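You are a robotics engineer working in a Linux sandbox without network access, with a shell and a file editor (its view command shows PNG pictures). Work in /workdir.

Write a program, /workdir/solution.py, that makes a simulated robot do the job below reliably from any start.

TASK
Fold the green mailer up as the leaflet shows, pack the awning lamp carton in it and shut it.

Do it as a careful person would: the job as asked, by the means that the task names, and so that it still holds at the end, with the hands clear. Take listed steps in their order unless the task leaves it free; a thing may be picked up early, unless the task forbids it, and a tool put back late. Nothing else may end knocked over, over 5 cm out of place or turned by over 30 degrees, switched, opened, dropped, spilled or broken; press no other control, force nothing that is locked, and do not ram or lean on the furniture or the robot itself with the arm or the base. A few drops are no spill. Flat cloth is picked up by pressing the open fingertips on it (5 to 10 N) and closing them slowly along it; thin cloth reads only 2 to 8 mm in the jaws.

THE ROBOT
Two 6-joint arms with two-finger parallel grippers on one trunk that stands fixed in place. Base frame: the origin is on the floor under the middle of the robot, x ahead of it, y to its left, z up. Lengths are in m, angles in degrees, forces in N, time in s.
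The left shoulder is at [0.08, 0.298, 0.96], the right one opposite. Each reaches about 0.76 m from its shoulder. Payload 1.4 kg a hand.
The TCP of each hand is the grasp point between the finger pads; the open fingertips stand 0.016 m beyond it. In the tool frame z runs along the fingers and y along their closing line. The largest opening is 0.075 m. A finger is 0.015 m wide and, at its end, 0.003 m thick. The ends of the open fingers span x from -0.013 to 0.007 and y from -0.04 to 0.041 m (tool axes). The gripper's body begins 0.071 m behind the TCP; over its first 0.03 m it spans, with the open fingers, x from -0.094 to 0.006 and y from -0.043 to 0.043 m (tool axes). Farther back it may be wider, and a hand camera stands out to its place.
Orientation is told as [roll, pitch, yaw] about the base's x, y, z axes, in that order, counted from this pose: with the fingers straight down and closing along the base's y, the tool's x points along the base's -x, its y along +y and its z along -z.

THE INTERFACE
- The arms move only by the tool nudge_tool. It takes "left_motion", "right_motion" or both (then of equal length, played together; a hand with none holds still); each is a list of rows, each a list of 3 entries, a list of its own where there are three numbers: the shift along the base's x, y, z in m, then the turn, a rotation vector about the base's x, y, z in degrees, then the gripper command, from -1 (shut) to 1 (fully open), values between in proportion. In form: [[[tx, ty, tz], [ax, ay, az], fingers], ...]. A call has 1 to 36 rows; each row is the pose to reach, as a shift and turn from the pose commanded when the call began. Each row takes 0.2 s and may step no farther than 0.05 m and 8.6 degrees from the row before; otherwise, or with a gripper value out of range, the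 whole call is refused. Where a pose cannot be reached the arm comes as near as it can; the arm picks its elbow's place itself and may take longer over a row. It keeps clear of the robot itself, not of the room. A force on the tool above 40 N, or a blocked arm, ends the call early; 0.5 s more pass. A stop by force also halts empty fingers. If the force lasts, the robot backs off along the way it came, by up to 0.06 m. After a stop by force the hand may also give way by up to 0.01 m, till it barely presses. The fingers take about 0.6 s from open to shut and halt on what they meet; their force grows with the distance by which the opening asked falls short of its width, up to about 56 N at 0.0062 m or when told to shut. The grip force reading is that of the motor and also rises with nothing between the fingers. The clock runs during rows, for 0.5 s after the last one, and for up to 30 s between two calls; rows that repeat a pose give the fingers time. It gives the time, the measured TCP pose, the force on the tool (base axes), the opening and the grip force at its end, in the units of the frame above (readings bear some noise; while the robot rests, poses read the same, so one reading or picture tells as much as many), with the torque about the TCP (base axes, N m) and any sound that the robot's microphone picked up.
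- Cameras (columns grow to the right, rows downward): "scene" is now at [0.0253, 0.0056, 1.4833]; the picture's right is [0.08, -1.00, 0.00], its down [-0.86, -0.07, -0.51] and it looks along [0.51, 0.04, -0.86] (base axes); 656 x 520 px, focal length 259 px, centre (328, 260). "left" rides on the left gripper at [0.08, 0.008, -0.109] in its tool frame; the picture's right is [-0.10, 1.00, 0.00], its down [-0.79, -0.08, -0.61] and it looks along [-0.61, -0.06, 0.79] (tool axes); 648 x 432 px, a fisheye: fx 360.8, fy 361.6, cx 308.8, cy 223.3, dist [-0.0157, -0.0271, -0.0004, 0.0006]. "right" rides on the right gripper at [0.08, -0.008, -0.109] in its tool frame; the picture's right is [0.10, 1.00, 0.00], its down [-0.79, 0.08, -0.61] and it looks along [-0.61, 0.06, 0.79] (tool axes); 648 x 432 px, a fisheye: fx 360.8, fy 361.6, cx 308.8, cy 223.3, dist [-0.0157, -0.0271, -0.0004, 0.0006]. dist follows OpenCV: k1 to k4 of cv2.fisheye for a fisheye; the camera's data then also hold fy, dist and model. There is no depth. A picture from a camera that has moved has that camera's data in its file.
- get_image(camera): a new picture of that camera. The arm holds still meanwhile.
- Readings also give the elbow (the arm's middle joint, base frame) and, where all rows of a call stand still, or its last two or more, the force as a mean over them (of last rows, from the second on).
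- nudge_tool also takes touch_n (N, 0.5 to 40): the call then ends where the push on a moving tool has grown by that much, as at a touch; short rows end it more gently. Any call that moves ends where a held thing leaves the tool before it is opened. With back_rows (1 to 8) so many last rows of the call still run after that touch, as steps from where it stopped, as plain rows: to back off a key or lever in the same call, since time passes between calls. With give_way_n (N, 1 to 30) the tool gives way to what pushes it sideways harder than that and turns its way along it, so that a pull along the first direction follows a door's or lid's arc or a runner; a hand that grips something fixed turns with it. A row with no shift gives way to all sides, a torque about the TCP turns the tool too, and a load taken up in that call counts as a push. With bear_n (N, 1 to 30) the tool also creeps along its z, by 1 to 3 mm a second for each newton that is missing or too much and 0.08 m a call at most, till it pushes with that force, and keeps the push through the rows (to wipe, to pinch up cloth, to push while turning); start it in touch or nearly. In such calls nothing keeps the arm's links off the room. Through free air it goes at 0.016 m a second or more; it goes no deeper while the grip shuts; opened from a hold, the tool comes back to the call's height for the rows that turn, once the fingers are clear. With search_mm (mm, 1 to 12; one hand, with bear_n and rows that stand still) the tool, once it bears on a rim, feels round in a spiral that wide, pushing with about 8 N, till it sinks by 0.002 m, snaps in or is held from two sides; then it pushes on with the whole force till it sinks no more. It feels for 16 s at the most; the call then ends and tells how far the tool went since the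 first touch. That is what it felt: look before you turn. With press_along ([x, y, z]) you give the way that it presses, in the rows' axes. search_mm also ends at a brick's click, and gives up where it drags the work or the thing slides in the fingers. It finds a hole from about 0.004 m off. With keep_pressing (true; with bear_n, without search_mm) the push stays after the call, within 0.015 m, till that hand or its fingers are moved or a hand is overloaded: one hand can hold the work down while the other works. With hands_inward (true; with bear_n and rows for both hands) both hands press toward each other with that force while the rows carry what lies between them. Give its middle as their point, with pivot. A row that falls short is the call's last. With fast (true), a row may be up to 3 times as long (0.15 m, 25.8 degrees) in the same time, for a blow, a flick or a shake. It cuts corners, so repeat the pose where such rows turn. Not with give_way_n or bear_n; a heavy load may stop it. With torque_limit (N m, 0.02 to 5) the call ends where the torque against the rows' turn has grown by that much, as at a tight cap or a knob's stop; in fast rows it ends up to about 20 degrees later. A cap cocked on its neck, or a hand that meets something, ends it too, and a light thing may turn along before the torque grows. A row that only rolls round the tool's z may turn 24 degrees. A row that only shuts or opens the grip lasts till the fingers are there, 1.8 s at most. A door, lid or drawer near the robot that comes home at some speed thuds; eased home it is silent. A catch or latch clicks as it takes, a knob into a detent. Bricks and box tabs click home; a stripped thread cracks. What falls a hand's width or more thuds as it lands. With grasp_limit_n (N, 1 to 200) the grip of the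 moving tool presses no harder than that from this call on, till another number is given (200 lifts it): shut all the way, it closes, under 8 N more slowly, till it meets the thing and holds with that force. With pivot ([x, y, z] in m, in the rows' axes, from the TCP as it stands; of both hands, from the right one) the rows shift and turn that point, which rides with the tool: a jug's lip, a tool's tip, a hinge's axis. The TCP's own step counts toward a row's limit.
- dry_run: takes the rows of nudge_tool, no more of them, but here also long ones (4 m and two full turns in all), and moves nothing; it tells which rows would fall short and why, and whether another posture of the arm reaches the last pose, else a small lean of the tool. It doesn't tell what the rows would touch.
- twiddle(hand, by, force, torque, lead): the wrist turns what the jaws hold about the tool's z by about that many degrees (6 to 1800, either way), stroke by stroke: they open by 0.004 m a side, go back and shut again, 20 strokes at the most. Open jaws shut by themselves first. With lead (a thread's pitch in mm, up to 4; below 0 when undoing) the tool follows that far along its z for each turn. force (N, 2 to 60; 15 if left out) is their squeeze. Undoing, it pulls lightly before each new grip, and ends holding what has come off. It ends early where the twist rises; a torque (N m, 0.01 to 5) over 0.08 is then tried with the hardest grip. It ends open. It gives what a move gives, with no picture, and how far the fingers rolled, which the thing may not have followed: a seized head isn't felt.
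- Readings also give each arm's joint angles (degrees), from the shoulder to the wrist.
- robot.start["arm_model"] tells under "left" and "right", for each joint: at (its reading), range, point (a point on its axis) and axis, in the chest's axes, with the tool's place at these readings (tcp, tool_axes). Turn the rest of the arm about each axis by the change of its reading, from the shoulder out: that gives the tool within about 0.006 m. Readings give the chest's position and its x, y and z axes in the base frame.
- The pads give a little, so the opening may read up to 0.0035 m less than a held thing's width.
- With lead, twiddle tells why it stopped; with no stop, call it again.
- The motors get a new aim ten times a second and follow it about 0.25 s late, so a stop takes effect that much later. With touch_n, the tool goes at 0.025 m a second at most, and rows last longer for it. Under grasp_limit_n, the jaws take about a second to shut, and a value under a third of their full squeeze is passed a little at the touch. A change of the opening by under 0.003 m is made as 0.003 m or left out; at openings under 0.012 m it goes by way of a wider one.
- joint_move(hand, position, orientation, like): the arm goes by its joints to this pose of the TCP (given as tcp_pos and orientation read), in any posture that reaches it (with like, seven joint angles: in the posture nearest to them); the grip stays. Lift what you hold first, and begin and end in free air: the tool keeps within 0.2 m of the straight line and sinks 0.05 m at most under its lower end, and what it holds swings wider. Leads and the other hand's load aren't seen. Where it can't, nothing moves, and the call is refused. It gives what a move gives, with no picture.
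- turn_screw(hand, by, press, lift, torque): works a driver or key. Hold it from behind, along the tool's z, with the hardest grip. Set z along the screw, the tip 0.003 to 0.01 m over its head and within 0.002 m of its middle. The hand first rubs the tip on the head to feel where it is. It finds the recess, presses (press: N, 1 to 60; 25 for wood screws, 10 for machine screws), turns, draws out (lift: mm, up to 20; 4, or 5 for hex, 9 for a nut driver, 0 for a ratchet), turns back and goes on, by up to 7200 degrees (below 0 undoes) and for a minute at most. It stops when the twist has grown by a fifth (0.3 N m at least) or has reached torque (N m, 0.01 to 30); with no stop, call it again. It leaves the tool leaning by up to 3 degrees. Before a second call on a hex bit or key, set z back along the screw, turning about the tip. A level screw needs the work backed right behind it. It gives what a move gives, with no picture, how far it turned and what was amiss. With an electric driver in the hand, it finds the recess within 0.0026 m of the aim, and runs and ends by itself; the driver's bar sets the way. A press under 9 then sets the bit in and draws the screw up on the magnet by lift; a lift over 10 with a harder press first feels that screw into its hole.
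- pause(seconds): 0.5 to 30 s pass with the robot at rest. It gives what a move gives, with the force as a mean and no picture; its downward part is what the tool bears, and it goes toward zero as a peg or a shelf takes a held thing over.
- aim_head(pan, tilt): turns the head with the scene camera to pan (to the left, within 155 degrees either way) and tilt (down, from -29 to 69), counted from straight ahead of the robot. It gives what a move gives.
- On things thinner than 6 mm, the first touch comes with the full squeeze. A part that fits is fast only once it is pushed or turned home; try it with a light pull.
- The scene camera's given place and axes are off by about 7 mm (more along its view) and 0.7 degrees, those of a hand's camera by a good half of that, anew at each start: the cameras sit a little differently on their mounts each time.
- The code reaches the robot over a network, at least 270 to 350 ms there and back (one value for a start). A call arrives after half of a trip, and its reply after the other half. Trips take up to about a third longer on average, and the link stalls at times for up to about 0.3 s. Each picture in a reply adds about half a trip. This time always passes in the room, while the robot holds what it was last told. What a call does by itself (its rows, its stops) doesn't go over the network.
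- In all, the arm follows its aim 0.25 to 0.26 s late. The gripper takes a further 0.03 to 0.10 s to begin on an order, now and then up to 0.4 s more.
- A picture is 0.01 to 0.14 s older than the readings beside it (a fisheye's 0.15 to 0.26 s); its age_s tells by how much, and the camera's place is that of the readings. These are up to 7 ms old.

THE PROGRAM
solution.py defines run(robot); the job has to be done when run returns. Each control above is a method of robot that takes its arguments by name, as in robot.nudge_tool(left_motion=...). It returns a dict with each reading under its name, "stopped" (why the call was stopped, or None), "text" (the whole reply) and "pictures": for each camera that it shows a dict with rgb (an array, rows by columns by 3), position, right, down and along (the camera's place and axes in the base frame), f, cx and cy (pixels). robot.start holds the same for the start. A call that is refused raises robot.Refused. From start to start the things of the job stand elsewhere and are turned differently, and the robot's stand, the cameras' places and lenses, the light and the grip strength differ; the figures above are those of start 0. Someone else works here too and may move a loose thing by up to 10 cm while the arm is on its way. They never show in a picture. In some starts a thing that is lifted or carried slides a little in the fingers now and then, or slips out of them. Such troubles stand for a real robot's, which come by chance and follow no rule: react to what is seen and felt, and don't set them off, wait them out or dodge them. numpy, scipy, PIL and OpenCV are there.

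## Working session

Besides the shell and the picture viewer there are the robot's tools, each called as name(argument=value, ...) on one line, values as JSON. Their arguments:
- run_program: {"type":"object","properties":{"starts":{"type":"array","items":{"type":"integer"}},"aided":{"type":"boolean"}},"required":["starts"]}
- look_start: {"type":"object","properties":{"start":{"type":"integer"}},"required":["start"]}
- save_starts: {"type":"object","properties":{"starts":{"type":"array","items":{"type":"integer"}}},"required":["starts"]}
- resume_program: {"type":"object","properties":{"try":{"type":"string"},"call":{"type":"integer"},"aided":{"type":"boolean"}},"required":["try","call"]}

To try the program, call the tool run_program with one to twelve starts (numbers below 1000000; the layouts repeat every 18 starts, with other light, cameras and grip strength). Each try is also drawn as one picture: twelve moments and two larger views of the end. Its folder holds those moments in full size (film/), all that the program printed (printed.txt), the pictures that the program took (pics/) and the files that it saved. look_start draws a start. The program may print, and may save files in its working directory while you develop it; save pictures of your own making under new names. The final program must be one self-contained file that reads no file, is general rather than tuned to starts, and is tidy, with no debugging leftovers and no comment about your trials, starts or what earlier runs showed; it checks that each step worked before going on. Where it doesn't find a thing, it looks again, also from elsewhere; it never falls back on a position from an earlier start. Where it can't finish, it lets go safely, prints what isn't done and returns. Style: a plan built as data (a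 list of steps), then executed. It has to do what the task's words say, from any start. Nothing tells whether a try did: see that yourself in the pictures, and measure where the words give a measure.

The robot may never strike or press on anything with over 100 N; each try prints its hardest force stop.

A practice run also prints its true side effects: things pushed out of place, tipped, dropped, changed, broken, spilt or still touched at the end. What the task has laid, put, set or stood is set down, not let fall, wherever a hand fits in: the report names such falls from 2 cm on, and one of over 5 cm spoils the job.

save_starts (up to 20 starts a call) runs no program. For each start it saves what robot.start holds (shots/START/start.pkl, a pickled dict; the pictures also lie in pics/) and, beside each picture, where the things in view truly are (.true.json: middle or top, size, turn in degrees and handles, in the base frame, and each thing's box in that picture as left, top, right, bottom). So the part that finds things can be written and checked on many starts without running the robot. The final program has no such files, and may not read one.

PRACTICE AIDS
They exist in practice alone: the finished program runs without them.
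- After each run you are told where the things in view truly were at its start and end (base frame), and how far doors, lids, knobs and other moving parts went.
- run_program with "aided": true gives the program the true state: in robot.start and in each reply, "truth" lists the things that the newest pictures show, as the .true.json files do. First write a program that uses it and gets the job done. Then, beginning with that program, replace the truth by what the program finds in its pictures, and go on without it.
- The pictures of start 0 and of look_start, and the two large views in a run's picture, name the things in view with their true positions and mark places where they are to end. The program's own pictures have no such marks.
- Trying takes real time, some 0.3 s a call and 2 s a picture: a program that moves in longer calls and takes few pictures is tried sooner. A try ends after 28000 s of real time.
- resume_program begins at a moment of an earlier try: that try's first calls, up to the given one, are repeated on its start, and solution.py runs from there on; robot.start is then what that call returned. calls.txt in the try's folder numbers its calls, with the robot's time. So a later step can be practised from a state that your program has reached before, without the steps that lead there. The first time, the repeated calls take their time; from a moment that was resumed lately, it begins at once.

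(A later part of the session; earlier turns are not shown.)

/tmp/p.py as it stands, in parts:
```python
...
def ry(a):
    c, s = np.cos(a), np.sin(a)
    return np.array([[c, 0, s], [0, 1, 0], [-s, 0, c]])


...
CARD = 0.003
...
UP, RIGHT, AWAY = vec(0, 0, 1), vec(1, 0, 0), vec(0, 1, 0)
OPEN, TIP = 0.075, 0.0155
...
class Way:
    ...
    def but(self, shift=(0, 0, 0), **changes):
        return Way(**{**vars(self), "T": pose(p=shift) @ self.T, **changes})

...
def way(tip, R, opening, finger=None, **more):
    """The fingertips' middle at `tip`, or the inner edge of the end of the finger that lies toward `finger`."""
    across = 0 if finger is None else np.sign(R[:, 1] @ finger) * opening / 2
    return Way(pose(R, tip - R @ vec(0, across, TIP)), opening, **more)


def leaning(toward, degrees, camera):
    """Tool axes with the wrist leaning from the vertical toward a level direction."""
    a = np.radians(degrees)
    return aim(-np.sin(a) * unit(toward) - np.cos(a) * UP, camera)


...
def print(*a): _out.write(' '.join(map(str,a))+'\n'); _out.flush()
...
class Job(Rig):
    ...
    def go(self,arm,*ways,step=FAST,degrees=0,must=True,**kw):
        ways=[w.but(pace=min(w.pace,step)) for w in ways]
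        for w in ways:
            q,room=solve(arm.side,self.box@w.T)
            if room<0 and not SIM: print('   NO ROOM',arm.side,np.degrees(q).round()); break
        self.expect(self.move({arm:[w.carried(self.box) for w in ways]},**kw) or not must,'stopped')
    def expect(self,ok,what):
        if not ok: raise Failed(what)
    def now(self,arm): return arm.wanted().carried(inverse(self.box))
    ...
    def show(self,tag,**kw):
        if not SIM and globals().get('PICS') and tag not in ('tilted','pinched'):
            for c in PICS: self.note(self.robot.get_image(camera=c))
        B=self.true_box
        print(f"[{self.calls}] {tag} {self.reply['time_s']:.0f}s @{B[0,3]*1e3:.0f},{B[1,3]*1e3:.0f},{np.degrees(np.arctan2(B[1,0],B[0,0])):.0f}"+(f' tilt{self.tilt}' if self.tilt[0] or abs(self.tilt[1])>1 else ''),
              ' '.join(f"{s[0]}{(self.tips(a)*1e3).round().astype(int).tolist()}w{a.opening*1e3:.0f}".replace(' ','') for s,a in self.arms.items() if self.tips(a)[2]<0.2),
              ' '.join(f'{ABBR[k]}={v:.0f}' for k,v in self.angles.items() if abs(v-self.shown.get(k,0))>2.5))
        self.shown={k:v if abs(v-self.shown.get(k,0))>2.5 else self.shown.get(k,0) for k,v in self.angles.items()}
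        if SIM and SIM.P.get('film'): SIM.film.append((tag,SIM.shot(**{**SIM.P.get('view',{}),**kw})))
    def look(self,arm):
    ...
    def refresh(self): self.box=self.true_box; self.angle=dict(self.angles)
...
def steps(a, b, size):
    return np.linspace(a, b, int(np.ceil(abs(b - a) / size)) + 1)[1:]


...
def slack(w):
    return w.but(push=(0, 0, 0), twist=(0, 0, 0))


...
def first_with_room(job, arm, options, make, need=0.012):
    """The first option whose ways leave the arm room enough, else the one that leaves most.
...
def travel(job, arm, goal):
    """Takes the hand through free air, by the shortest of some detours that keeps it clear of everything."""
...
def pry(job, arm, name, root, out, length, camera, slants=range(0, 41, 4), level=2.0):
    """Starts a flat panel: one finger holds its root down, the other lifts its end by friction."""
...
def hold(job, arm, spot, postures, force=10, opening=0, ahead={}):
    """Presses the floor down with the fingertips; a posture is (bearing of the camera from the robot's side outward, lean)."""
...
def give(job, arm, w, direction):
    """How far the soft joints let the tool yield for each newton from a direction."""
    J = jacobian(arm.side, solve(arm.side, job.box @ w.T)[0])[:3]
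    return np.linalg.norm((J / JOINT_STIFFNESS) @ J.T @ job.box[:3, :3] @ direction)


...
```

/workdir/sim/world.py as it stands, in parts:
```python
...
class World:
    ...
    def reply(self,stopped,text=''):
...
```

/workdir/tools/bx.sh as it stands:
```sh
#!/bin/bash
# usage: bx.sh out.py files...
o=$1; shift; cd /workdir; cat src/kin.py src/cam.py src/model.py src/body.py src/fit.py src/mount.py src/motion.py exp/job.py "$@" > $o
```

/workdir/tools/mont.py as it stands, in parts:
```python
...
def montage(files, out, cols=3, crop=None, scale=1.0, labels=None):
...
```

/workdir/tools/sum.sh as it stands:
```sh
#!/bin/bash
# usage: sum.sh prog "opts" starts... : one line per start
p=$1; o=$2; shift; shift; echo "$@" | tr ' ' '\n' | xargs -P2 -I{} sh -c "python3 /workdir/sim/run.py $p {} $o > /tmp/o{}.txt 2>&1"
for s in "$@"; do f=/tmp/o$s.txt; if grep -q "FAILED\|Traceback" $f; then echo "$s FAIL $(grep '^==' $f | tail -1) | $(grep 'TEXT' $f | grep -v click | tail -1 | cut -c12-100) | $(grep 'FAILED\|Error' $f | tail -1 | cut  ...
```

```bash
cd /workdir && for s in 7 25 43; do echo "## $s"; sed -n '/^== 4/,$p' runs/021_start$s/log.txt | cut -c1-150 | head -28; done
```

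```text
## 7
== 4 pry left front
   look left 132 0.52 [-0.9  1.6 -1.1  0.3 -2.8  4.6] moved [-4.5  6.8 -2.7]
   look left 111 0.5 [-0.6  1.6 -1.4  0.1 -2.7  4.7] moved [0.7 2.7 0.7]
[40] levelled 78s @397,167,-83 l[-35,-95,-1]w64 
   press -14.0 (40, 0)
[41] tilted 87s @397,167,-83 l[-38,-82,8]w41 front=5
[43] pried 90s @398,167,-83 l[-37,-113,76]w75 
   look left 138 0.4 [-0.3  1.6 -1.3  0.3 -2.6  5.1] moved [-1.3 -0.1 -0.4]
   look left 111 0.46 [-0.3  1.5 -1.4  0.4 -2.5  5.2] moved [0.8 0.6 0.7]
[50] levelled 100s @398,167,-83 l[-37,-105,-1]w64 front=2
   press -14.0 (40, 0)
[51] tilted 109s @400,164,-83 l[-40,-84,5]w28 
[53] pried 111s @400,164,-83 l[-40,-113,78]w75 
   look left 126 0.41 [-0.4  1.5 -1.5  0.5 -2.5  5.1] moved [-0.3 -0.8 -0. ]
   look left 100 0.39 [-0.4  1.6 -1.6  0.4 -2.2  5. ] moved [ 1.5  0.5 -0. ]
[60] levelled 124s @401,164,-83 l[-25,-115,5]w64 front=6
   press -14.0 (40, 0)
[61] tilted 133s @425,166,-83 tilt(1, 0) l[-32,-103,-4]w0 front=1
[63] pried 136s @426,166,-83 l[-39,-137,77]w75 front=5
[64] FAILED pry 136s @426,166,-83 l[-39,-137,77]w75 
real 459
## 25
== 4 pry left front
   look left 123 0.58 [-0.9  1.8 -1.2  0.3 -2.9  4.3] moved [-3.5  8.7 -2.6]
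   look left 99 0.47 [-0.5  1.9 -1.5  0.  -2.5  4.6] moved [2.3 2.8 0.1]
[40] levelled 76s @393,167,-83 l[-35,-95,-2]w65 
   press -14.0 (40, 0)
[41] tilted 85s @392,167,-83 l[-35,-81,4]w34 
[43] pried 87s @394,167,-83 l[-37,-113,77]w75 
   look left 128 0.48 [-0.5  2.  -1.5  0.8 -2.4  4.5] moved [-2.8 -2.9 -0.5]
   look left 108 0.49 [-0.5  1.9 -1.7  0.4 -2.4  4.5] moved [2.9 2.8 1.1]
[50] levelled 97s @395,167,-84 l[-34,-97,-1]w64 
   press -14.0 (40, 0)
[51] tilted 106s @395,166,-83 l[-39,-84,5]w31 
[53] pried 108s @395,166,-83 l[-38,-111,76]w75 
   look left 114 0.44 [-0.6  1.8 -1.7  0.7 -2.2  4.3] moved [-0.3 -1.6  0.3]
   look left 94 0.36 [-0.6  1.7 -1.8  0.6 -2.1  4.3] moved [1.3 0.9 0.3]
[60] levelled 122s @395,166,-83 l[-28,-112,5]w63 
   press -14.0 (40, 0)
[61] tilted 131s @403,168,-84 l[-30,-84,-3]w0 
[63] pried 133s @404,168,-84 l[-35,-119,76]w75 
[64] FAILED pry 133s @404,168,-84 l[-35,-119,76]w75 
real 453
## 43
== 4 pry left front
   look left 110 0.54 [-0.9  1.9 -1.4  0.8 -3.   4.7] moved [-6.1  6.3 -2.6]
   look left 90 0.45 [-0.7  1.8 -1.5  0.6 -3.   4.9] moved [0.6 2.4 0.8]
[40] levelled 73s @402,168,-84 l[-38,-102,-1]w64 
   press -14.0 (40, 0)
[41] tilted 82s @403,166,-83 l[-41,-78,0]w10 
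[43] pried 84s @403,166,-84 l[-40,-112,77]w74 
   look left 118 0.48 [-0.6  1.8 -1.6  0.8 -2.7  5.2] moved [-0.3 -0.8 -0.4]
   look left 93 0.44 [-0.5  1.7 -1.6  0.7 -2.5  5.3] moved [0.5 1.  0.4]
[50] levelled 93s @403,166,-84 l[-36,-96,-1]w64 
   press -14.0 (40, 0)
[51] tilted 102s @403,165,-83 l[-40,-79,3]w25 
[53] pried 105s @403,165,-83 l[-41,-111,77]w75 
   look left 107 0.44 [-0.4  1.8 -1.7  0.9 -2.4  4.5] moved [-0.4 -1.3 -0.2]
   look left 87 0.36 [-0.4  1.7 -1.8  0.7 -2.1  4.5] moved [1.8 0.8 0.5]
[60] levelled 117s @405,165,-83 l[-27,-114,5]w63 
   press -14.0 (40, 0)
[61] tilted 124s @457,167,-84 l[-33,-133,-4]w0 
[63] pried 127s @458,167,-84 l[-39,-167,76]w74 
[64] FAILED pry 127s @458,167,-84 l[-39,-167,76]w74 
real 440
```

```bash
cd /workdir && ls runs/021_start7/pics | tr '\n' ' '; ls runs/021_start7/film | tr '\n' ' '; cat tools/lg.py tools/mont.py; python3 tools/lg.py 021_start7 left 37 53
```

```text
000_left.json 000_left.png 000_right.json 000_right.png 000_scene.json 000_scene.png 004_left.json 004_left.png 006_scene.json 006_scene.png 008_scene.json 008_scene.png 010_scene.json 010_scene.png 012_scene.json 012_scene.png 018_left.json 018_left.png 020_left.json 020_left.png 023_scene.json 023_scene.png 027_scene.json 027_scene.png 030_left.json 030_left.png 033_left.json 033_left.png 035_scene.json 035_scene.png 039_scene.json 039_scene.png 043_left.json 043_left.png 045_left.json 045_left.png 048_scene.json 048_scene.png 052_scene.json 052_scene.png 055_left.json 055_left.png 058_left.json 058_left.png 060_scene.json 060_scene.png 064_scene.json 064_scene.png 067_left.json 067_left.png 069_left.json 069_left.png 072_scene.json 072_scene.png 076_scene.json 076_scene.png 077_scene.json 077_scene.png 00_0s.png 01_14s.png 02_19s.png 03_34s.png 04_51s.png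 05_64s.png 06_78s.png 07_87s.png 08_100s.png 09_124s.png 10_133s.png 11_137s.png """usage: lg.py run side a b : measured finger tips in the box frame"""
import sys,pickle
for f in ['kin','cam','model','body','motion']: exec(open(f'/workdir/src/{f}.py').read())
np.set_printoptions(precision=1,suppress=True,linewidth=170)
L=pickle.load(open(f'/workdir/runs/{sys.argv[1]}/log.pkl','rb'))['log']; s=sys.argv[2]
for e in L:
    r=e['r']
    if int(sys.argv[3])<=e['call']<=int(sys.argv[4]) and s+'_opening' in r:
        q=solve(s,read_pose(r,s))[0]; T=inverse(e['box'])@forward(s,q+e['offset'][s]); W=inverse(e['box'])@forward(s,e['want'][s]+e['offset'][s]); w=r[s+'_opening']
        print(e['call'],'tips',apply(T,vec(0,w/2,TIP))*1e3,apply(T,vec(0,-w/2,TIP))*1e3,'err',(apply(T,vec(0,0,TIP))-apply(W,vec(0,0,TIP)))*1e3,'w',round(w*1e3,1),'sq',r[s+'_gripper_force'],'F',e['box'][:3,:3].T@r[s+'_wrist_force'],{k:round(v) for k,v in e['angles'].items() if abs(v)>2})
import sys, numpy as np
from PIL import Image, ImageDraw
def montage(files, out, cols=3, crop=None, scale=1.0, labels=None):
    ims=[]
    for i,f in enumerate(files):
        im=Image.open(f).convert('RGB') if isinstance(f,str) else Image.fromarray(f)
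        if crop: im=im.crop(crop)
        if scale!=1: im=im.resize((int(im.width*scale),int(im.height*scale)),Image.LANCZOS)
        d=ImageDraw.Draw(im); t=labels[i] if labels else (f if isinstance(f,str) else str(i))
        t and d.rectangle((0,0,6*len(t)+4,12),fill=(0,0,0)); d.text((2,0),t,fill=(255,255,0))
        ims.append(im)
    w=max(i.width for i in ims); h=max(i.height for i in ims)
    rows=(len(ims)+cols-1)//cols
    M=Image.new('RGB',(w*cols,h*rows))
    for k,im in enumerate(ims): M.paste(im,((k%cols)*w,(k//cols)*h))
    M.save(out)
37 tips [-37.7 -79.4  25.5] [ -37.7 -143.    19.4] err [-2.7 -6.8 -0.9] w 63.9 sq 0.1 F [-0.2  0.9  1.5] {'left inner': 14}
39 tips [-34.6 -63.4   0.1] [ -34.9 -127.2   -2.7] err [ 0.4  0.9 -2.4] w 63.9 sq 0.1 F [-1.3 -4.5 11.6] {'left inner': 14}
41 tips [-37.4 -66.   -4.5] [-38.5 -98.1  21. ] err [ -2.8   6.6 -17.1] w 41.0 sq 0.1 F [-2.6 -3.2  6.2] {'front': 5, 'left inner': 14}
42 tips [-36.8 -75.8  68.4] [ -37.3 -149.2   83.9] err [-1.8 -7.1 -0.4] w 75.0 sq 0.1 F [ 0.8  3.1 -0.3] {'front': 5, 'left inner': 14}
44 tips [-34.6 -73.6  68.1] [ -34.3 -136.6   79. ] err [ 0.8  0.3 -3. ] w 63.9 sq 0.0 F [ 1.2  3.6 -0.5] {'front': 5, 'left inner': 14}
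45 tips [-35.8 -75.3  58.3] [ -35.6 -138.6   50.1] err [-0.7 -2.5 -0.3] w 63.9 sq 0.0 F [-1.2  1.7  1.7] {'front': 5, 'left inner': 14}
47 tips [-38.8 -78.1  27.8] [ -38.3 -141.5   19.9] err [-3.5 -5.3 -0.6] w 63.9 sq 0.0 F [-1.2  1.6  1.5] {'front': 5, 'left inner': 14}
49 tips [-36.8 -73.    0.8] [ -37.1 -136.7   -1.8] err [-2.  -9.6 -2.8] w 63.8 sq 0.0 F [ 1.1 -5.9 13.1] {'front': 2, 'left inner': 14}
51 tips [-39.3 -73.5  -3.3] [-40.3 -95.   13.8] err [ -1.6   5.1 -20. ] w 27.5 sq 0.2 F [-4.  -6.4  5.6] {'front': 4, 'left inner': 14}
52 tips [-39.6 -76.2  69.8] [ -39.9 -149.2   85.4] err [-1.5 -7.6  1.1] w 74.6 sq 0.1 F [1.9 3.1 0.2] {'front': 5, 'left inner': 14}
```

```bash
cd /workdir && python3 -c "
import sys; sys.path.insert(0,'tools')
from mont import montage
montage(['runs/021_start7/film/06_78s.png','runs/021_start7/film/07_87s.png','runs/021_start7/pics/045_left.png','runs/021_start7/pics/048_scene.png'],'out/m.png',cols=2)
from PIL import Image; print(Image.open('out/m.png').size)"; python3 tools/lg.py 021_start7 left 21 31
```

```text
(1312, 1040)
21 tips [-186.4   -6.     2.1] [-186.4   -6.     2.1] err [ 10.2  -5.7 -23. ] w 0.0 sq 0.1 F [-1.9 -1.1  4.7] {}
22 tips [-260.3   -1.8   85.3] [-186.8   -1.    70.2] err [-7.4 -1.5  0.8] w 75.0 sq 0.0 F [-0.   2.1 -2.5] {}
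24 tips [-249.3   -2.5   82.5] [-188.1   -3.    71.9] err [-2.6 -2.8  0.3] w 62.1 sq 0.1 F [ 0.3  1.  -1.8] {}
25 tips [-248.    -0.8   50.4] [-186.4   -0.7   58.7] err [-2.  -0.7 -0.2] w 62.1 sq 0.0 F [-0.2  0.2  1.6] {}
27 tips [-246.    -3.5   18.9] [-184.5   -3.8   27.4] err [-0.  -3.6 -1.6] w 62.1 sq 0.1 F [ 0.3 -0.   0.9] {}
29 tips [-244.4    1.3    0.5] [-182.4    1.1    3.1] err [-7.4  1.2 -0.8] w 62.1 sq 0.0 F [-5.2  3.7 12.5] {}
31 tips [-218.2   -1.9   37.6] [-178.    -0.9    4.6] err [ 0.5 -1.4 -4. ] w 52.0 sq 8.3 F [-3.  -2.2 12.2] {'left top': 4, 'left inner': 38}
```

View /workdir/out/m.png

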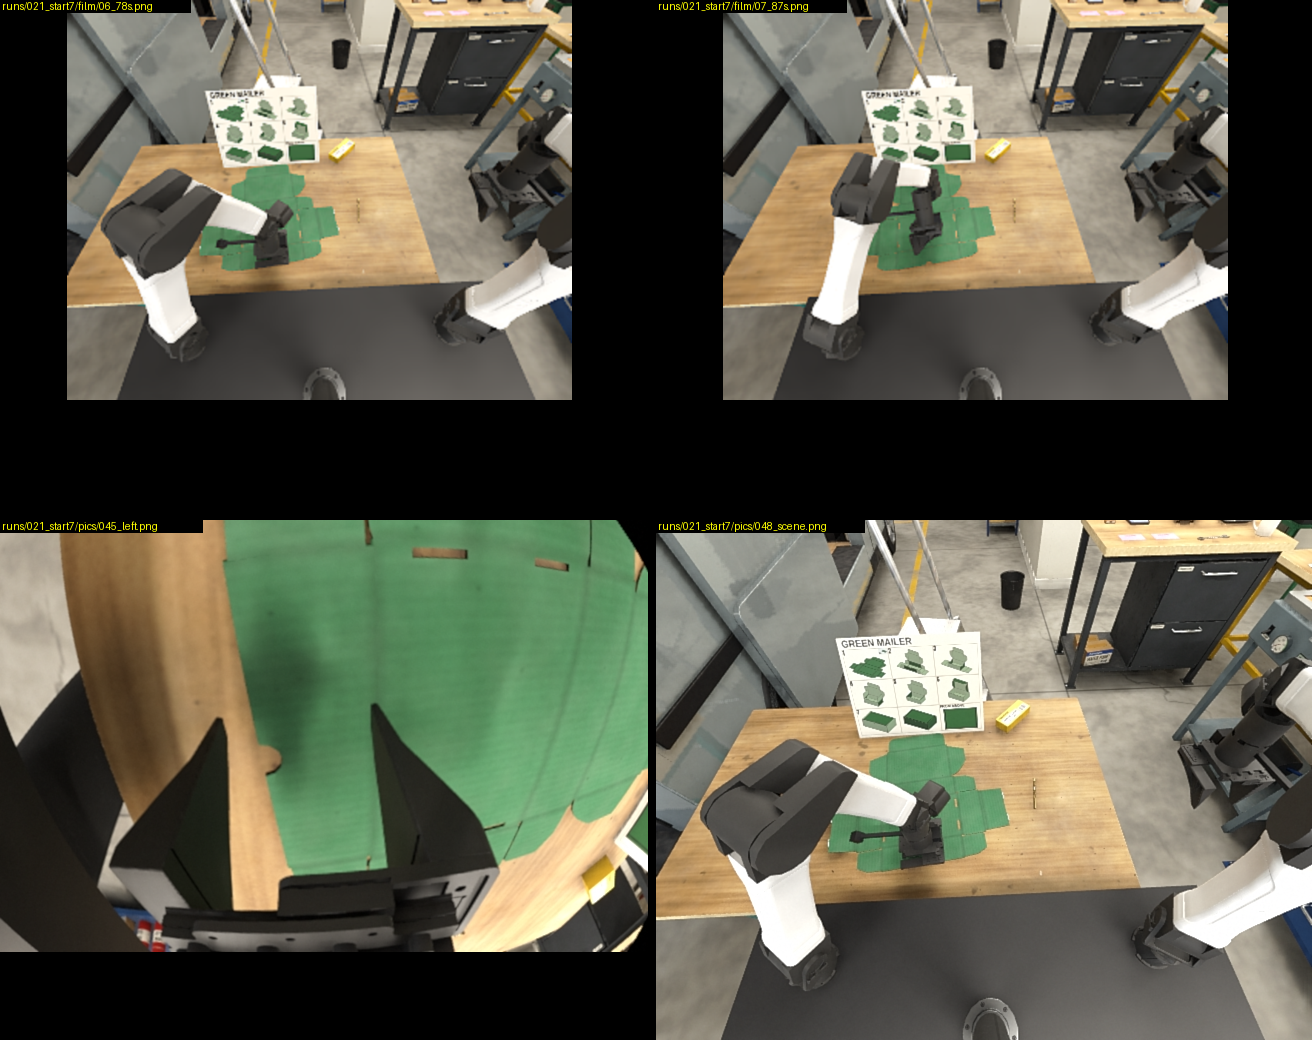

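```bash
cd /workdir && for d in runs/019* runs/020* runs/018* runs/017*; do if grep -q "pry left front" $d/log.txt; then echo "## $d"; sed -n '/pry left front/,/pried/p' $d/log.txt | grep -v "^==" | cut -c1-130 | head -9; fi; done; sed -n '/^def pry/,/^def hold/p' exp/steps_c8.py
```

```text
## runs/019_start13
   option 2 of 4 0.013
   look left 121 0.54 [ 1.5  0.7 -0.5  0.5  2.3  1.4] moved [ 2.9 -0.3  0.5]
   look left 116 0.44 [ 1.6  0.8 -0.7  0.6  2.4  1. ] moved [0.3 0.8 0.5]
   press -14.0
[117] tilted 264s @399,168,-95 l[-40,-80,11]w30 front=13
[119] pried 266s @400,168,-95 l[-88,-102,76]w75 
## runs/019_start7
   option 1 of 4 0.015
   look left 126 0.6 [-1.   1.4 -1.3  0.5 -2.2  5.2] moved [ 5.3 -1.5 -1.1]
   look left 105 0.68 [-1.1  1.3 -1.4  0.5 -2.   4.8] moved [0.8 0.4 0.4]
   TEXT 117 stopped in row 11 (left hand): the held thing left the tool; the commanded pose is now the measured one
[118] FAILED stopped 271s @398,170,-93 l[-39,-83,9]w28 front=16
real 857
## runs/020_start22
   option 3 of 4 -0.02
   look left 131 0.37 [ 2.8  1.1 -1.4  2.5  1.8 -5.4] moved [-9.7 -5.1  0.8]
   look left 118 0.38 [ 2.9  1.  -1.3  2.4  1.7 -4.2] moved [-0.8  0.9  0.3]
   NO ROOM left [-20.  65. -25.  -0.  30.  89.]
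   press -14.0
[18] tilted 41s @420,77,-109 l[-39,-84,16]w38 front=3
   NO ROOM left [-20.  63. -22.  -1.  30.  89.]
[20] pried 43s @421,76,-109 l[-84,-116,80]w75 
## runs/020_start4
   option 3 of 4 -0.02
   look left 133 0.34 [ 2.8  1.  -1.4  2.5  1.8 -5.6] moved [-9.4 -5.7  1.1]
   look left 123 0.42 [ 2.8  0.9 -1.2  2.8  1.7 -4.6] moved [-0.4 -1.1  0.2]
   NO ROOM left [-20.  65. -25.  -0.  30.  89.]
   press -14.0
[18] tilted 38s @420,78,-109 l[-37,-83,16]w36 
   NO ROOM left [-20.  63. -22.  -1.  30.  89.]
[20] pried 41s @422,77,-109 l[-86,-112,78]w75 
## runs/020_start40
   option 3 of 4 -0.02
   look left 134 0.38 [ 2.8  0.9 -1.2  2.3  1.8 -5.6] moved [-9.3 -5.8  1. ]
   look left 125 0.42 [ 2.9  0.9 -1.   2.5  1.7 -4.7] moved [-0.9 -1.  -0.2]
   NO ROOM left [-20.  65. -25.  -0.  30.  89.]
   press -14.0
[18] tilted 40s @419,78,-109 l[-36,-81,11]w18 
   NO ROOM left [-20.  63. -22.  -1.  30.  89.]
[20] pried 42s @421,77,-109 l[-85,-115,78]w75 
def pry(job, arm, name, root, out, length, camera, slants=range(0, 41, 4)):
    """Starts a flat panel: one finger holds its root down, the other lifts its end by friction."""
    job.refresh()

    def at(r, z, lean, opening, push=(0, 0, 0)):
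        a = np.radians(slant)
        return way(root + r * out + (z + 0.006 * abs(np.sin(a))) * UP, leaning(out, lean, camera) @ ry(-a), opening, -out, push=push)

    def extremes(option):
        nonlocal slant
        slant = option
        return [(at(start, z, lean, OPEN, -f * UP), {}) for z, lean, f in ((0, 2, 0), (0, 2, 11), (0.06, 2, 0), (0, -40, 11), (0.0, -40, 0), (0.04, -40, 0))]

    start, slant = length + 0.007 - OPEN, 0
    slant = first_with_room(job, arm, slants, extremes)
    travel(job, arm, at(start, 0.05, 2, OPEN))
    job.look(arm)
    job.go(arm, at(start, 0.02, 2, OPEN), step=0.02)
    job.look(arm)
    press = -min(14, *(0.054 / give(job, arm, at(start, 0, a, OPEN), UP) for a in (2, -40))) * UP
    down = at(start, 0.003, 2, OPEN, press)
    job.go(arm, at(start, 0.008, 2, OPEN), *[down.but(push=f * press) for f in (0, 0.35, 0.7, 1, 1)], step=0.005)
    job.go(arm, *[down.but(opening=length - 0.002)] * 3, grip=200)
    width = arm.opening
    start += (OPEN - width) / 2
    tilted = [at(start, 0.003 + 0.0025 * np.sin(np.radians(a)), -a, width, press).but(opening=0) for a in np.linspace(0, 40, 11)]
    job.go(arm, *tilted, grip=round(-0.45 * press[2], 1)); print('   press', press[2].round(1))
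    job.show('tilted')
    job.go(arm, at(start, 0.005, -40, width, 0.5 * press).but(opening=OPEN), at(start, 0.008, -40, width).but(opening=OPEN), at(start, 0.04, -40, width).but(opening=OPEN), at(start, 0.07, -10, OPEN).but(shift=0.05 * arm.out), grip=200)
    job.show('pried')
    job.expect(job.angles[name] > 8, 'pry')


def hold(job, arm, spot, postures, force=10, opening=0, ahead={}):
```

```bash
cd /workdir
python3 - <<'E'
s=open('exp/steps.py').read()
a=s.index("def pry("); b=s.index("def hold(")
s=s[:a]+'''def pry(job, arm, name, root, out, length, camera, slants=range(0, 41, 4), level=3.2):
    """Starts a flat panel: one finger holds its root down, the other lifts its end by friction."""
    job.refresh()
    inner = length + 0.006 - OPEN

    def at(option, z, lean, push=(0, 0, 0), opening=OPEN):
        a = np.radians(option[1])
        return way(root + inner * out + (z + 0.006 * abs(np.sin(a))) * UP, leaning(out, lean, camera) @ ry(-a), opening, -out, push=push)

    option = first_with_room(job, arm, [(tilt, slant) for tilt in (38, 33) for slant in slants], lambda o: [
        (w, {}) for w in (at(o, 0.06, level), at(o, 0, level), at(o, 0, level, -11 * UP), at(o, 0, -o[0], -11 * UP), at(o, 0.04, -o[0]))])
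    travel(job, arm, at(option, 0.05, level))
    job.look(arm)
    job.go(arm, at(option, 0.022, level), step=0.02)
    job.look(arm)
    press = -min(14, *(0.054 / give(job, arm, at(option, 0, a), UP) for a in (level, -option[0]))) * UP
    job.go(arm, at(option, 0.009, level), *[at(option, CARD, level, t * press) for t in (0, 0.2, 0.45, 0.7, 1, 1)], step=0.004)
    job.show('landed')
    leans = [*np.arange(level, -5, -0.33), *np.linspace(-5, -option[0], 12)]
    tilted = [at(option, CARD + 0.0025 * np.sin(np.radians(max(0, -a))), a, press, length - inner).but(opening=0) for a in leans]
    job.go(arm, *tilted[:26], grip=round(-0.45 * press[2], 1), must=False); job.show('caught')
    if not job.reply["stopped"]:
        job.go(arm, *tilted[26:], must=False)
    print('   press', press[2].round(1), option)
    job.show('tilted')
    here = job.now(arm).but(opening=OPEN)
    here = here.but(shift=(OPEN - arm.opening + 0.004) / 2 * np.sign(here.T[:3, 1] @ out) * here.T[:3, 1])
    job.go(arm, here.but(push=0.5 * here.push), slack(here).but(shift=0.005 * UP), slack(here).but(shift=0.04 * UP), at(option, 0.07, -10), grip=200)
    job.show('pried')
    job.refresh()
    if job.angle[name] < 8 and level != 1.7:
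        return pry(job, arm, name, root, out, length, camera, slants, {3.2: 4.7, 4.7: 1.7}[level])
    job.expect(job.angle[name] > 8, 'pry')


'''+s[b:]
open('exp/steps.py','w').write(s)
E
sed -i "s/tag not in ('tilted','pinched')/tag not in ('tilted','pinched','caught','landed','stage')/" exp/job.py
tools/bx.sh /tmp/p.py exp/steps.py exp/x6.py && tools/sum.sh /tmp/p.py "film=0" 7 25 43 61 && grep -h "option\|spare\|caught\|tilted\|pried" /tmp/o7.txt /tmp/o25.txt; cp /tmp/p.py solution.py; echo "PICS=('scene',)" >> solution.py
```

```text
7 ok clicks=1  sim 162 r
25 ok clicks=1  sim 159 r
43 ok clicks=1  sim 161 r
61 ok clicks=1  sim 161 r
[15] caught 33s @415,167,-86 l[-207,0,7]w62 LI=9
[16] tilted 36s @412,168,-85 l[-201,-1,23]w58 LI=42
[17] pried 39s @412,165,-85 l[-203,5,74]w75 LI=19
[23] caught 54s @410,165,-84 l[-35,-98,6]w63 front=8
[24] tilted 58s @409,166,-85 l[-35,-91,24]w60 front=42
[25] pried 60s @411,165,-85 l[-34,-96,77]w75 front=18
   option 1 of 12 0.02
   option 1 of 9 -0.002
   option 2 of 8 0.013
[14] caught 32s @415,169,-86 l[-207,0,7]w62 LI=8
[15] tilted 35s @413,169,-86 l[-201,-1,23]w58 LI=42
[16] pried 38s @413,164,-85 l[-206,6,77]w75 LI=20
   option 1 of 8 0.019
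[22] caught 53s @411,164,-85 l[-35,-98,8]w62 front=9
[23] tilted 56s @410,165,-85 l[-35,-90,24]w59 front=42
[24] pried 59s @412,165,-85 l[-35,-96,78]w75 front=19
   option 1 of 12 0.014
   option 2 of 9 -0.003
   option 2 of 8 0.013
   travel spare 0.0 [np.float64(-0.003), np.float64(0.012)]
   option 1 of 6 0.06
```

run_program(starts=[7,25,13], aided=true)

```text
start 7: the program ran to its end; ended at 211 s after 99 calls; force stops 0; side effects: spare mailer is still touched; spare mailer left inner is still touched; picture: runs/022_start7/film.png
truly, at the start (base frame, m): green mailer middle [0.347, 0.2, 0.741], turned -88.0 degrees; awning lamp carton middle [0.774, -0.127, 0.756], turned -43.0 degrees; green mailer inside top [0.351, 0.2, 0.743], turned -88.0 degrees; green mailer front wall middle [0.249, 0.196, 0.741], turned to 0.0 degrees (shut 90.0, open 0.0); green mailer right inner wall middle [0.356, -0.009, 0.741], turned to 0.0 degrees (shut 90.0, open 0.0); green mailer right front ear middle [0.256, 0.061, 0.741], turned to -0.0 degrees (shut 90.0, open 0.0); green mailer right wall top middle [0.355, 0.025, 0.741], turned to 0.0 degrees (shut 90.0, open 0.0); green mailer left outer wall middle [0.341, 0.34, 0.741], turned to 0.0 degrees (shut 90.0, open 0.0); green mailer left front ear middle [0.245, 0.33, 0.741], turned to -0.0 degrees (shut 90.0, open 0.0); green mailer back wall middle [0.445, 0.204, 0.741], turned to -0.0 degrees (shut 90.0, open 0.0); green mailer right outer wall middle [0.353, 0.06, 0.741], turned to 0.0 degrees (shut 90.0, open 0.0); green mailer left wall top middle [0.34, 0.375, 0.741], turned to 0.0 degrees (shut 90.0, open 0.0); green mailer left back ear middle [0.438, 0.339, 0.741], turned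 to 0.0 degrees (shut 90.0, open 0.0); green mailer left inner wall middle [0.338, 0.409, 0.741], turned to 0.0 degrees (shut 90.0, open 0.0); green mailer right back ear middle [0.449, 0.069, 0.741], turned to 0.0 degrees (shut 90.0, open 0.0); green mailer lid middle [0.541, 0.208, 0.741], turned to -0.0 degrees (shut 90.0, open 0.0)
truly, at the end (base frame, m): green mailer middle [0.451, 0.132, 0.741], turned -93.0 degrees; awning lamp carton middle [0.774, -0.127, 0.756], turned -43.0 degrees; green mailer inside top [0.455, 0.131, 0.743], turned -93.0 degrees; green mailer left outer wall middle [0.457, 0.224, 0.769], turned to 120.2 degrees (shut 90.0, open 0.0); green mailer left wall top middle [0.456, 0.206, 0.799], turned to -1.0 degrees (shut 90.0, open 0.0); green mailer left inner wall middle [0.455, 0.195, 0.831], turned to -9.9 degrees (shut 90.0, open 0.0); green mailer left front ear middle [0.369, 0.225, 0.774], turned to 123.6 degrees (shut 90.0, open 0.0); green mailer front wall middle [0.355, 0.138, 0.751], turned to 17.6 degrees (shut 90.0, open 0.0); green mailer back wall middle [0.549, 0.126, 0.741], turned to -0.0 degrees (shut 90.0, open 0.0); green mailer left back ear middle [0.556, 0.26, 0.742], turned to 0.1 degrees (shut 90.0, open 0.0); green mailer right outer wall middle [0.443, -0.008, 0.742], turned to 0.0 degrees (shut 90.0, open 0.0); green mailer right front ear middle [0.348, 0.003, 0.751], turned to -0.0 degrees (shut 90.0, open 0.0); green mailer right back ear middle [0.54, -0.009, 0.742], turned to 0.1 degrees (shut 90.0, open 0.0); green mailer right wall top middle [0.441, -0.043, 0.742], turned to -0.0 degrees (shut 90.0, open 0.0); green mailer lid middle [0.646, 0.12, 0.742], turned to 0.0 degrees (shut 90.0, open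 0.0); green mailer right inner wall middle [0.439, -0.077, 0.742], turned to -0.0 degrees (shut 90.0, open 0.0)
truly, parts that move: green mailer front wall turns from 90 (shut) to 0 (open) degrees: 0 at the start, 0 to 45.7 on the way, 17.6 at the end; green mailer right inner wall turns from 90 (shut) to 0 (open) degrees: 0 at the start, 0 to 0 on the way, -0 at the end; green mailer right front ear turns from 90 (shut) to 0 (open) degrees: -0 at the start, -0 to 0.1 on the way, -0 at the end; green mailer right wall top turns from 90 (shut) to 0 (open) degrees: 0 at the start, 0 to 0 on the way, -0 at the end; green mailer left outer wall turns from 90 (shut) to 0 (open) degrees: 0 at the start, -0.5 to 133.6 on the way, 120.2 at the end; green mailer left front ear turns from 90 (shut) to 0 (open) degrees: -0 at the start, -0 to 165.6 on the way, 123.6 at the end; green mailer back wall turns from 90 (shut) to 0 (open) degrees: -0 at the start, -0 to -0 on the way, -0 at the end; green mailer right outer wall turns from 90 (shut) to 0 (open) degrees: 0 at the start, 0 to 0.1 on the way, 0 at the end

start 25: the program ran to its end; ended at 127 s after 59 calls; force stops 0; side effects: none; picture: runs/022_start25/film.png
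truly, at the start (base frame, m): green mailer middle [0.347, 0.2, 0.741], turned -88.0 degrees; awning lamp carton middle [0.774, -0.127, 0.756], turned -43.0 degrees; green mailer inside top [0.351, 0.2, 0.743], turned -88.0 degrees; green mailer front wall middle [0.249, 0.196, 0.741], turned to 0.0 degrees (shut 90.0, open 0.0); green mailer left outer wall middle [0.341, 0.34, 0.741], turned to 0.0 degrees (shut 90.0, open 0.0); green mailer left front ear middle [0.245, 0.33, 0.741], turned to -0.0 degrees (shut 90.0, open 0.0); green mailer back wall middle [0.445, 0.204, 0.741], turned to -0.0 degrees (shut 90.0, open 0.0); green mailer left wall top middle [0.34, 0.375, 0.741], turned to 0.0 degrees (shut 90.0, open 0.0); green mailer left back ear middle [0.438, 0.339, 0.741], turned to 0.0 degrees (shut 90.0, open 0.0); green mailer left inner wall middle [0.338, 0.409, 0.741], turned to 0.0 degrees (shut 90.0, open 0.0); green mailer right outer wall middle [0.353, 0.06, 0.741], turned to 0.0 degrees (shut 90.0, open 0.0); green mailer right front ear middle [0.256, 0.061, 0.741], turned to -0.0 degrees (shut 90.0, open 0.0); green mailer right back ear middle [0.449, 0.069, 0.741], turned to 0.0 degrees (shut 90.0, open 0.0); green mailer right wall top middle [0.355, 0.025, 0.741], turned to 0.0 degrees (shut 90.0, open 0.0); green mailer lid middle [0.541, 0.208, 0.741], turned to -0.0 degrees (shut 90.0, open 0.0); green mailer left lid wing middle [0.538, 0.329, 0.741], turned to 0.0 degrees (shut 90.0, open 0.0)
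truly, at the end (base frame, m): green mailer middle [0.389, 0.163, 0.742], turned -83.0 degrees; awning lamp carton middle [0.774, -0.127, 0.756], turned -43.0 degrees; green mailer inside top [0.392, 0.163, 0.743], turned -83.0 degrees; green mailer front wall middle [0.292, 0.15, 0.742], turned to 0.1 degrees (shut 90.0, open 0.0); green mailer left front ear middle [0.276, 0.284, 0.742], turned to 0.0 degrees (shut 90.0, open 0.0); green mailer left outer wall middle [0.371, 0.302, 0.742], turned to 0.0 degrees (shut 90.0, open 0.0); green mailer left wall top middle [0.367, 0.336, 0.742], turned to -0.2 degrees (shut 90.0, open 0.0); green mailer right front ear middle [0.309, 0.017, 0.742], turned to 0.1 degrees (shut 90.0, open 0.0); green mailer left inner wall middle [0.362, 0.369, 0.749], turned to 14.8 degrees (shut 90.0, open 0.0); green mailer back wall middle [0.486, 0.175, 0.742], turned to -0.0 degrees (shut 90.0, open 0.0); green mailer right outer wall middle [0.406, 0.024, 0.742], turned to 0.0 degrees (shut 90.0, open 0.0); green mailer left back ear middle [0.468, 0.308, 0.742], turned to 0.0 degrees (shut 90.0, open 0.0); green mailer right wall top middle [0.41, -0.011, 0.742], turned to 0.0 degrees (shut 90.0, open 0.0); green mailer right back ear middle [0.501, 0.041, 0.742], turned to 0.1 degrees (shut 90.0, open 0.0); green mailer right inner wall middle [0.415, -0.045, 0.742], turned to 0.0 degrees (shut 90.0, open 0.0); green mailer lid middle [0.581, 0.187, 0.742], turned to 0.0 degrees (shut 90.0, open 0.0)
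truly, parts that move: green mailer front wall turns from 90 (shut) to 0 (open) degrees: 0 at the start, 0 to 7.1 on the way, 0.1 at the end; green mailer left outer wall turns from 90 (shut) to 0 (open) degrees: 0 at the start, -0.1 to 0 on the way, 0 at the end; green mailer left front ear turns from 90 (shut) to 0 (open) degrees: -0 at the start, -0 to -0 on the way, 0 at the end; green mailer back wall turns from 90 (shut) to 0 (open) degrees: -0 at the start, -0 to -0 on the way, -0 at the end; green mailer left wall top turns from 90 (shut) to 0 (open) degrees: 0 at the start, -0.4 to 5 on the way, -0.2 at the end; green mailer left back ear turns from 90 (shut) to 0 (open) degrees: 0 at the start, 0 to 0 on the way, 0 at the end; green mailer left inner wall turns from 90 (shut) to 0 (open) degrees: 0 at the start, 0 to 39.8 on the way, 14.8 at the end; green mailer right outer wall turns from 90 (shut) to 0 (open) degrees: 0 at the start, 0 to 0 on the way, 0 at the end

start 13: the program ran to its end; ended at 99 s after 47 calls; force stops 1, the hardest at 52 N; side effects: spare mailer is still touched; picture: runs/022_start13/film.png
truly, at the start (base frame, m): green mailer middle [0.307, 0.184, 0.741], turned -85.0 degrees; awning lamp carton middle [0.704, -0.133, 0.756], turned 59.0 degrees; green mailer inside top [0.311, 0.184, 0.743], turned -85.0 degrees; green mailer front wall middle [0.21, 0.175, 0.741], turned to 0.0 degrees (shut 90.0, open 0.0); green mailer back wall middle [0.405, 0.192, 0.741], turned to -0.0 degrees (shut 90.0, open 0.0); green mailer right outer wall middle [0.319, 0.044, 0.741], turned to 0.0 degrees (shut 90.0, open 0.0); green mailer left outer wall middle [0.295, 0.323, 0.741], turned to 0.0 degrees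 (shut 90.0, open 0.0); green mailer right front ear middle [0.223, 0.041, 0.741], turned to -0.0 degrees (shut 90.0, open 0.0); green mailer left front ear middle [0.199, 0.31, 0.741], turned to -0.0 degrees (shut 90.0, open 0.0); green mailer right wall top middle [0.322, 0.01, 0.741], turned to 0.0 degrees (shut 90.0, open 0.0); green mailer left wall top middle [0.292, 0.358, 0.741], turned to 0.0 degrees (shut 90.0, open 0.0); green mailer right back ear middle [0.415, 0.058, 0.741], turned to 0.0 degrees (shut 90.0, open 0.0); green mailer left back ear middle [0.392, 0.326, 0.741], turned to 0.0 degrees (shut 90.0, open 0.0); green mailer right inner wall middle [0.325, -0.025, 0.741], turned to 0.0 degrees (shut 90.0, open 0.0); green mailer left inner wall middle [0.289, 0.392, 0.741], turned to 0.0 degrees (shut 90.0, open 0.0); green mailer lid middle [0.501, 0.201, 0.741], turned to -0.0 degrees (shut 90.0, open 0.0)
truly, at the end (base frame, m): green mailer middle [0.454, 0.181, 0.741], turned -90.0 degrees; awning lamp carton middle [0.704, -0.133, 0.756], turned 59.0 degrees; green mailer inside top [0.458, 0.181, 0.743], turned -90.0 degrees; green mailer front wall middle [0.357, 0.182, 0.751], turned to 16.7 degrees (shut 90.0, open 0.0); green mailer right outer wall middle [0.453, 0.041, 0.742], turned to 0.0 degrees (shut 90.0, open 0.0); green mailer right wall top middle [0.453, 0.006, 0.742], turned to -0.0 degrees (shut 90.0, open 0.0); green mailer right front ear middle [0.358, 0.047, 0.75], turned to 0.0 degrees (shut 90.0, open 0.0); green mailer right back ear middle [0.55, 0.046, 0.742], turned to 0.0 degrees (shut 90.0, open 0.0); green mailer right inner wall middle [0.453, -0.028, 0.742], turned to 0.0 degrees (shut 90.0, open 0.0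); green mailer back wall middle [0.552, 0.18, 0.741], turned to -0.0 degrees (shut 90.0, open 0.0); green mailer left front ear middle [0.359, 0.316, 0.75], turned to 0.0 degrees (shut 90.0, open 0.0); green mailer right lid wing middle [0.649, 0.059, 0.742], turned to 0.0 degrees (shut 90.0, open 0.0); drill bit middle [0.465, -0.11, 0.743], turned -7.0 degrees; green mailer left outer wall middle [0.455, 0.321, 0.742], turned to 0.0 degrees (shut 90.0, open 0.0); green mailer lid middle [0.648, 0.18, 0.742], turned to 0.0 degrees (shut 90.0, open 0.0); green mailer left wall top middle [0.455, 0.356, 0.742], turned to 0.1 degrees (shut 90.0, open 0.0)
truly, parts that move: green mailer front wall turns from 90 (shut) to 0 (open) degrees: 0 at the start, 0 to 40.4 on the way, 16.7 at the end; green mailer back wall turns from 90 (shut) to 0 (open) degrees: -0 at the start, -0 to -0 on the way, -0 at the end; green mailer right outer wall turns from 90 (shut) to 0 (open) degrees: 0 at the start, 0 to 0 on the way, 0 at the end; green mailer left outer wall turns from 90 (shut) to 0 (open) degrees: 0 at the start, 0 to 0 on the way, 0 at the end; green mailer right front ear turns from 90 (shut) to 0 (open) degrees: -0 at the start, -0 to -0 on the way, 0 at the end; green mailer left front ear turns from 90 (shut) to 0 (open) degrees: -0 at the start, -0 to -0 on the way, 0 at the end; green mailer right wall top turns from 90 (shut) to 0 (open) degrees: 0 at the start, 0 to 0 on the way, -0 at the end; green mailer left wall top turns from 90 (shut) to 0 (open) degrees: 0 at the start, 0 to 13.7 on the way, 0.1 at the end
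```

```bash
cd /workdir && for s in 7 25 13; do echo "## $s"; sed -n '/^== 3/,$p' runs/022_start$s/log.txt | grep -v "look\|option\|press" | cut -c1-130 | head -48; done
```

```text
## 7
== 3 pry left left inner
[18] landed 31s @404,166,-84 l[-208,-2,1]w75 
[19] caught 37s @404,168,-84 l[-203,-2,5]w66 LT=4 LI=4
[20] tilted 40s @404,167,-84 l[-190,-4,16]w54 LI=-1
[22] pried 42s @403,168,-84 l[-212,0,77]w75 
[27] landed 50s @403,168,-84 l[-210,-1,3]w74 
[28] caught 56s @403,170,-84 l[-211,0,6]w51 LT=0 LI=7
[29] tilted 61s @403,170,-84 l[-198,-2,22]w51 LT=9 LI=32
[31] pried 63s @402,171,-84 l[-210,-2,74]w75 LT=2 LI=10
== 4 pry left front
[36] landed 74s @402,171,-84 l[-34,-102,-1]w75 
[37] caught 80s @400,170,-84 l[-38,-96,3]w62 front=8
[38] tilted 84s @402,169,-83 l[-39,-78,6]w26 
[40] pried 86s @401,169,-83 l[-41,-103,76]w74 
[45] landed 94s @401,169,-83 l[-34,-101,0]w74 
[46] caught 100s @400,168,-83 l[-37,-100,4]w52 front=14
[47] tilted 104s @406,167,-83 l[-40,-92,17]w52 front=46
[49] pried 107s @406,167,-83 l[-40,-109,77]w75 front=18
== 5 stand_by left 
== 6 hold right 
[55] holds 123s @406,167,-83 l[-242,-38,152]w75 r[70,18,5]w0 
== 7 staged left 
[60] started 133s @407,168,-84 l[25,-122,14]w0 r[70,18,5]w0 front=26
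[61] stage 137s @441,175,-90 l[23,-107,30]w0 r[73,8,5]w0 front=45
      F [-7.2, -1.5, 6.0] err [-13. -26. -13.]
[62] stage 139s @448,176,-91 l[22,-116,20]w0 r[74,5,5]w0 front=34
      F [-7.1, -1.7, 6.3] err [-17. -36. -17.]
[63] stage 140s @452,176,-92 l[23,-124,4]w0 r[75,3,5]w0 front=19
      F [-6.4, -2.5, 5.6] err [-19. -47. -24.]
[64] stage 142s @453,177,-93 l[25,-125,1]w0 r[76,4,4]w0 
      F [-12.0, 5.4, 35.9] err [-21. -55. -13.]
[65] swept 142s @453,177,-93 l[25,-125,1]w0 r[76,4,4]w0 
[67] left 145s @453,177,-93 l[42,-132,144]w0 r[76,4,5]w0 front=23
== 8 sweep left left front ear
[71] started 154s @453,177,-93 l[-177,-108,8]w0 r[76,4,5]w0 
[73] swept 160s @453,176,-93 l[-65,-95,25]w0 r[75,4,5]w0 front=17 LFE=166
[75] left 164s @453,176,-93 l[-143,-81,145]w0 r[75,4,5]w0 LFE=89
== 9 let_go right 
== 10 hold right 
[80] holds 172s @449,175,-93 l[-144,-80,147]w0 r[20,-6,5]w0 
== 11 sweep left left outer
[84] started 181s @449,174,-93 l[-236,-5,5]w0 r[19,-7,5]w0 
   settle 11.0 mm 2.3 + 2.9 N
[87] swept 187s @451,132,-93 l[-145,-10,51]w0 r[-13,-7,4]w0 LO=56 LT=6 LI=13
[89] left 190s @451,132,-93 l[-243,-17,93]w0 r[-13,-7,4]w0 LO=25
== 12 roll left 
   settle 7.6 mm 2.3 + 2.2 N
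[94] over 202s @451,132,-94 l[-89,-8,67]w58 r[-13,-7,4]w0 LFE=140 LO=134 LT=-12 LI=-26
## 25
== 3 pry left left inner
[18] landed 30s @394,168,-84 l[-209,0,1]w75 
[19] caught 36s @394,170,-84 l[-205,0,5]w64 LI=6
[20] tilted 39s @394,167,-84 l[-193,-3,14]w46 
[22] pried 42s @394,168,-84 l[-213,-3,74]w75 
[27] landed 50s @394,168,-84 l[-211,-1,1]w75 
[28] caught 56s @393,169,-84 l[-210,0,5]w55 LI=12
[29] tilted 60s @393,169,-84 l[-198,-3,19]w55 LT=5 LI=40
[31] pried 62s @393,169,-84 l[-210,0,75]w75 LT=-0 LI=15
== 4 pry left front
[36] landed 72s @393,169,-84 l[-35,-100,0]w75 
[37] caught 78s @392,169,-84 l[-37,-97,3]w61 front=7
[38] tilted 82s @392,167,-84 l[-37,-77,3]w19 front=0
[40] pried 85s @391,167,-83 l[-41,-101,77]w75 
[45] landed 93s @391,167,-83 l[-36,-100,1]w74 
[46] caught 99s @391,167,-83 l[-38,-101,3]w54 front=7
[47] tilted 103s @394,165,-83 l[-39,-84,5]w21 front=0
[49] pried 106s @394,165,-83 l[-40,-107,77]w75 
[54] landed 113s @394,165,-83 l[-35,-100,0]w75 
[55] caught 121s @390,164,-83 l[-37,-83,5]w37 
[56] tilted 123s @388,163,-83 l[-34,-68,-2]w0 
[58] pried 125s @389,163,-83 l[-39,-100,77]w75 
[59] FAILED pry 125s @389,163,-83 l[-39,-100,77]w75 
real 377
## 13
== 3 pry left left inner
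[18] landed 30s @402,164,-81 l[-211,-1,1]w75 
[19] caught 36s @401,167,-81 l[-203,0,5]w64 LI=6
[20] tilted 40s @401,167,-81 l[-192,-3,19]w63 LT=14 LI=28
[22] pried 42s @401,167,-81 l[-209,0,76]w75 LT=0 LI=8
== 4 pry left front
[27] landed 52s @401,167,-81 l[-34,-101,1]w75 
[28] caught 58s @399,167,-81 l[-36,-96,5]w60 front=7
[29] tilted 61s @399,167,-81 l[-39,-88,19]w60 front=40
[31] pried 64s @399,167,-81 l[-37,-104,77]w75 front=15
== 5 stand_by left 
== 6 hold right 
[37] holds 80s @399,167,-81 l[-241,-39,149]w75 r[69,17,4]w0 
== 7 staged left 
[42] started 90s @400,167,-82 l[18,-123,8]w0 r[68,18,4]w0 front=19
[43] stage 94s @438,179,-89 l[18,-118,22]w0 r[74,4,4]w0 front=31
      F [-7.3, -0.3, 4.9] err [-23. -32. -20.]
[44] stage 96s @442,179,-90 l[17,-122,11]w0 r[73,2,4]w0 front=21
      F [-7.1, -0.5, 5.7] err [-26. -41. -25.]
[45] stage 97s @442,180,-90 l[18,-124,3]w0 r[74,3,4]w0 front=14
      F [-14.3, 0.4, 24.0] err [-26. -50. -25.]
   TEXT 46 stopped in row 3 (left hand): the force on the tool passed its limit at 52 N (the readings are from after the stop); th
[47] FAILED stopped 98s @454,181,-90 l[21,-138,3]w0 r[76,-5,7]w0 
real 320
```

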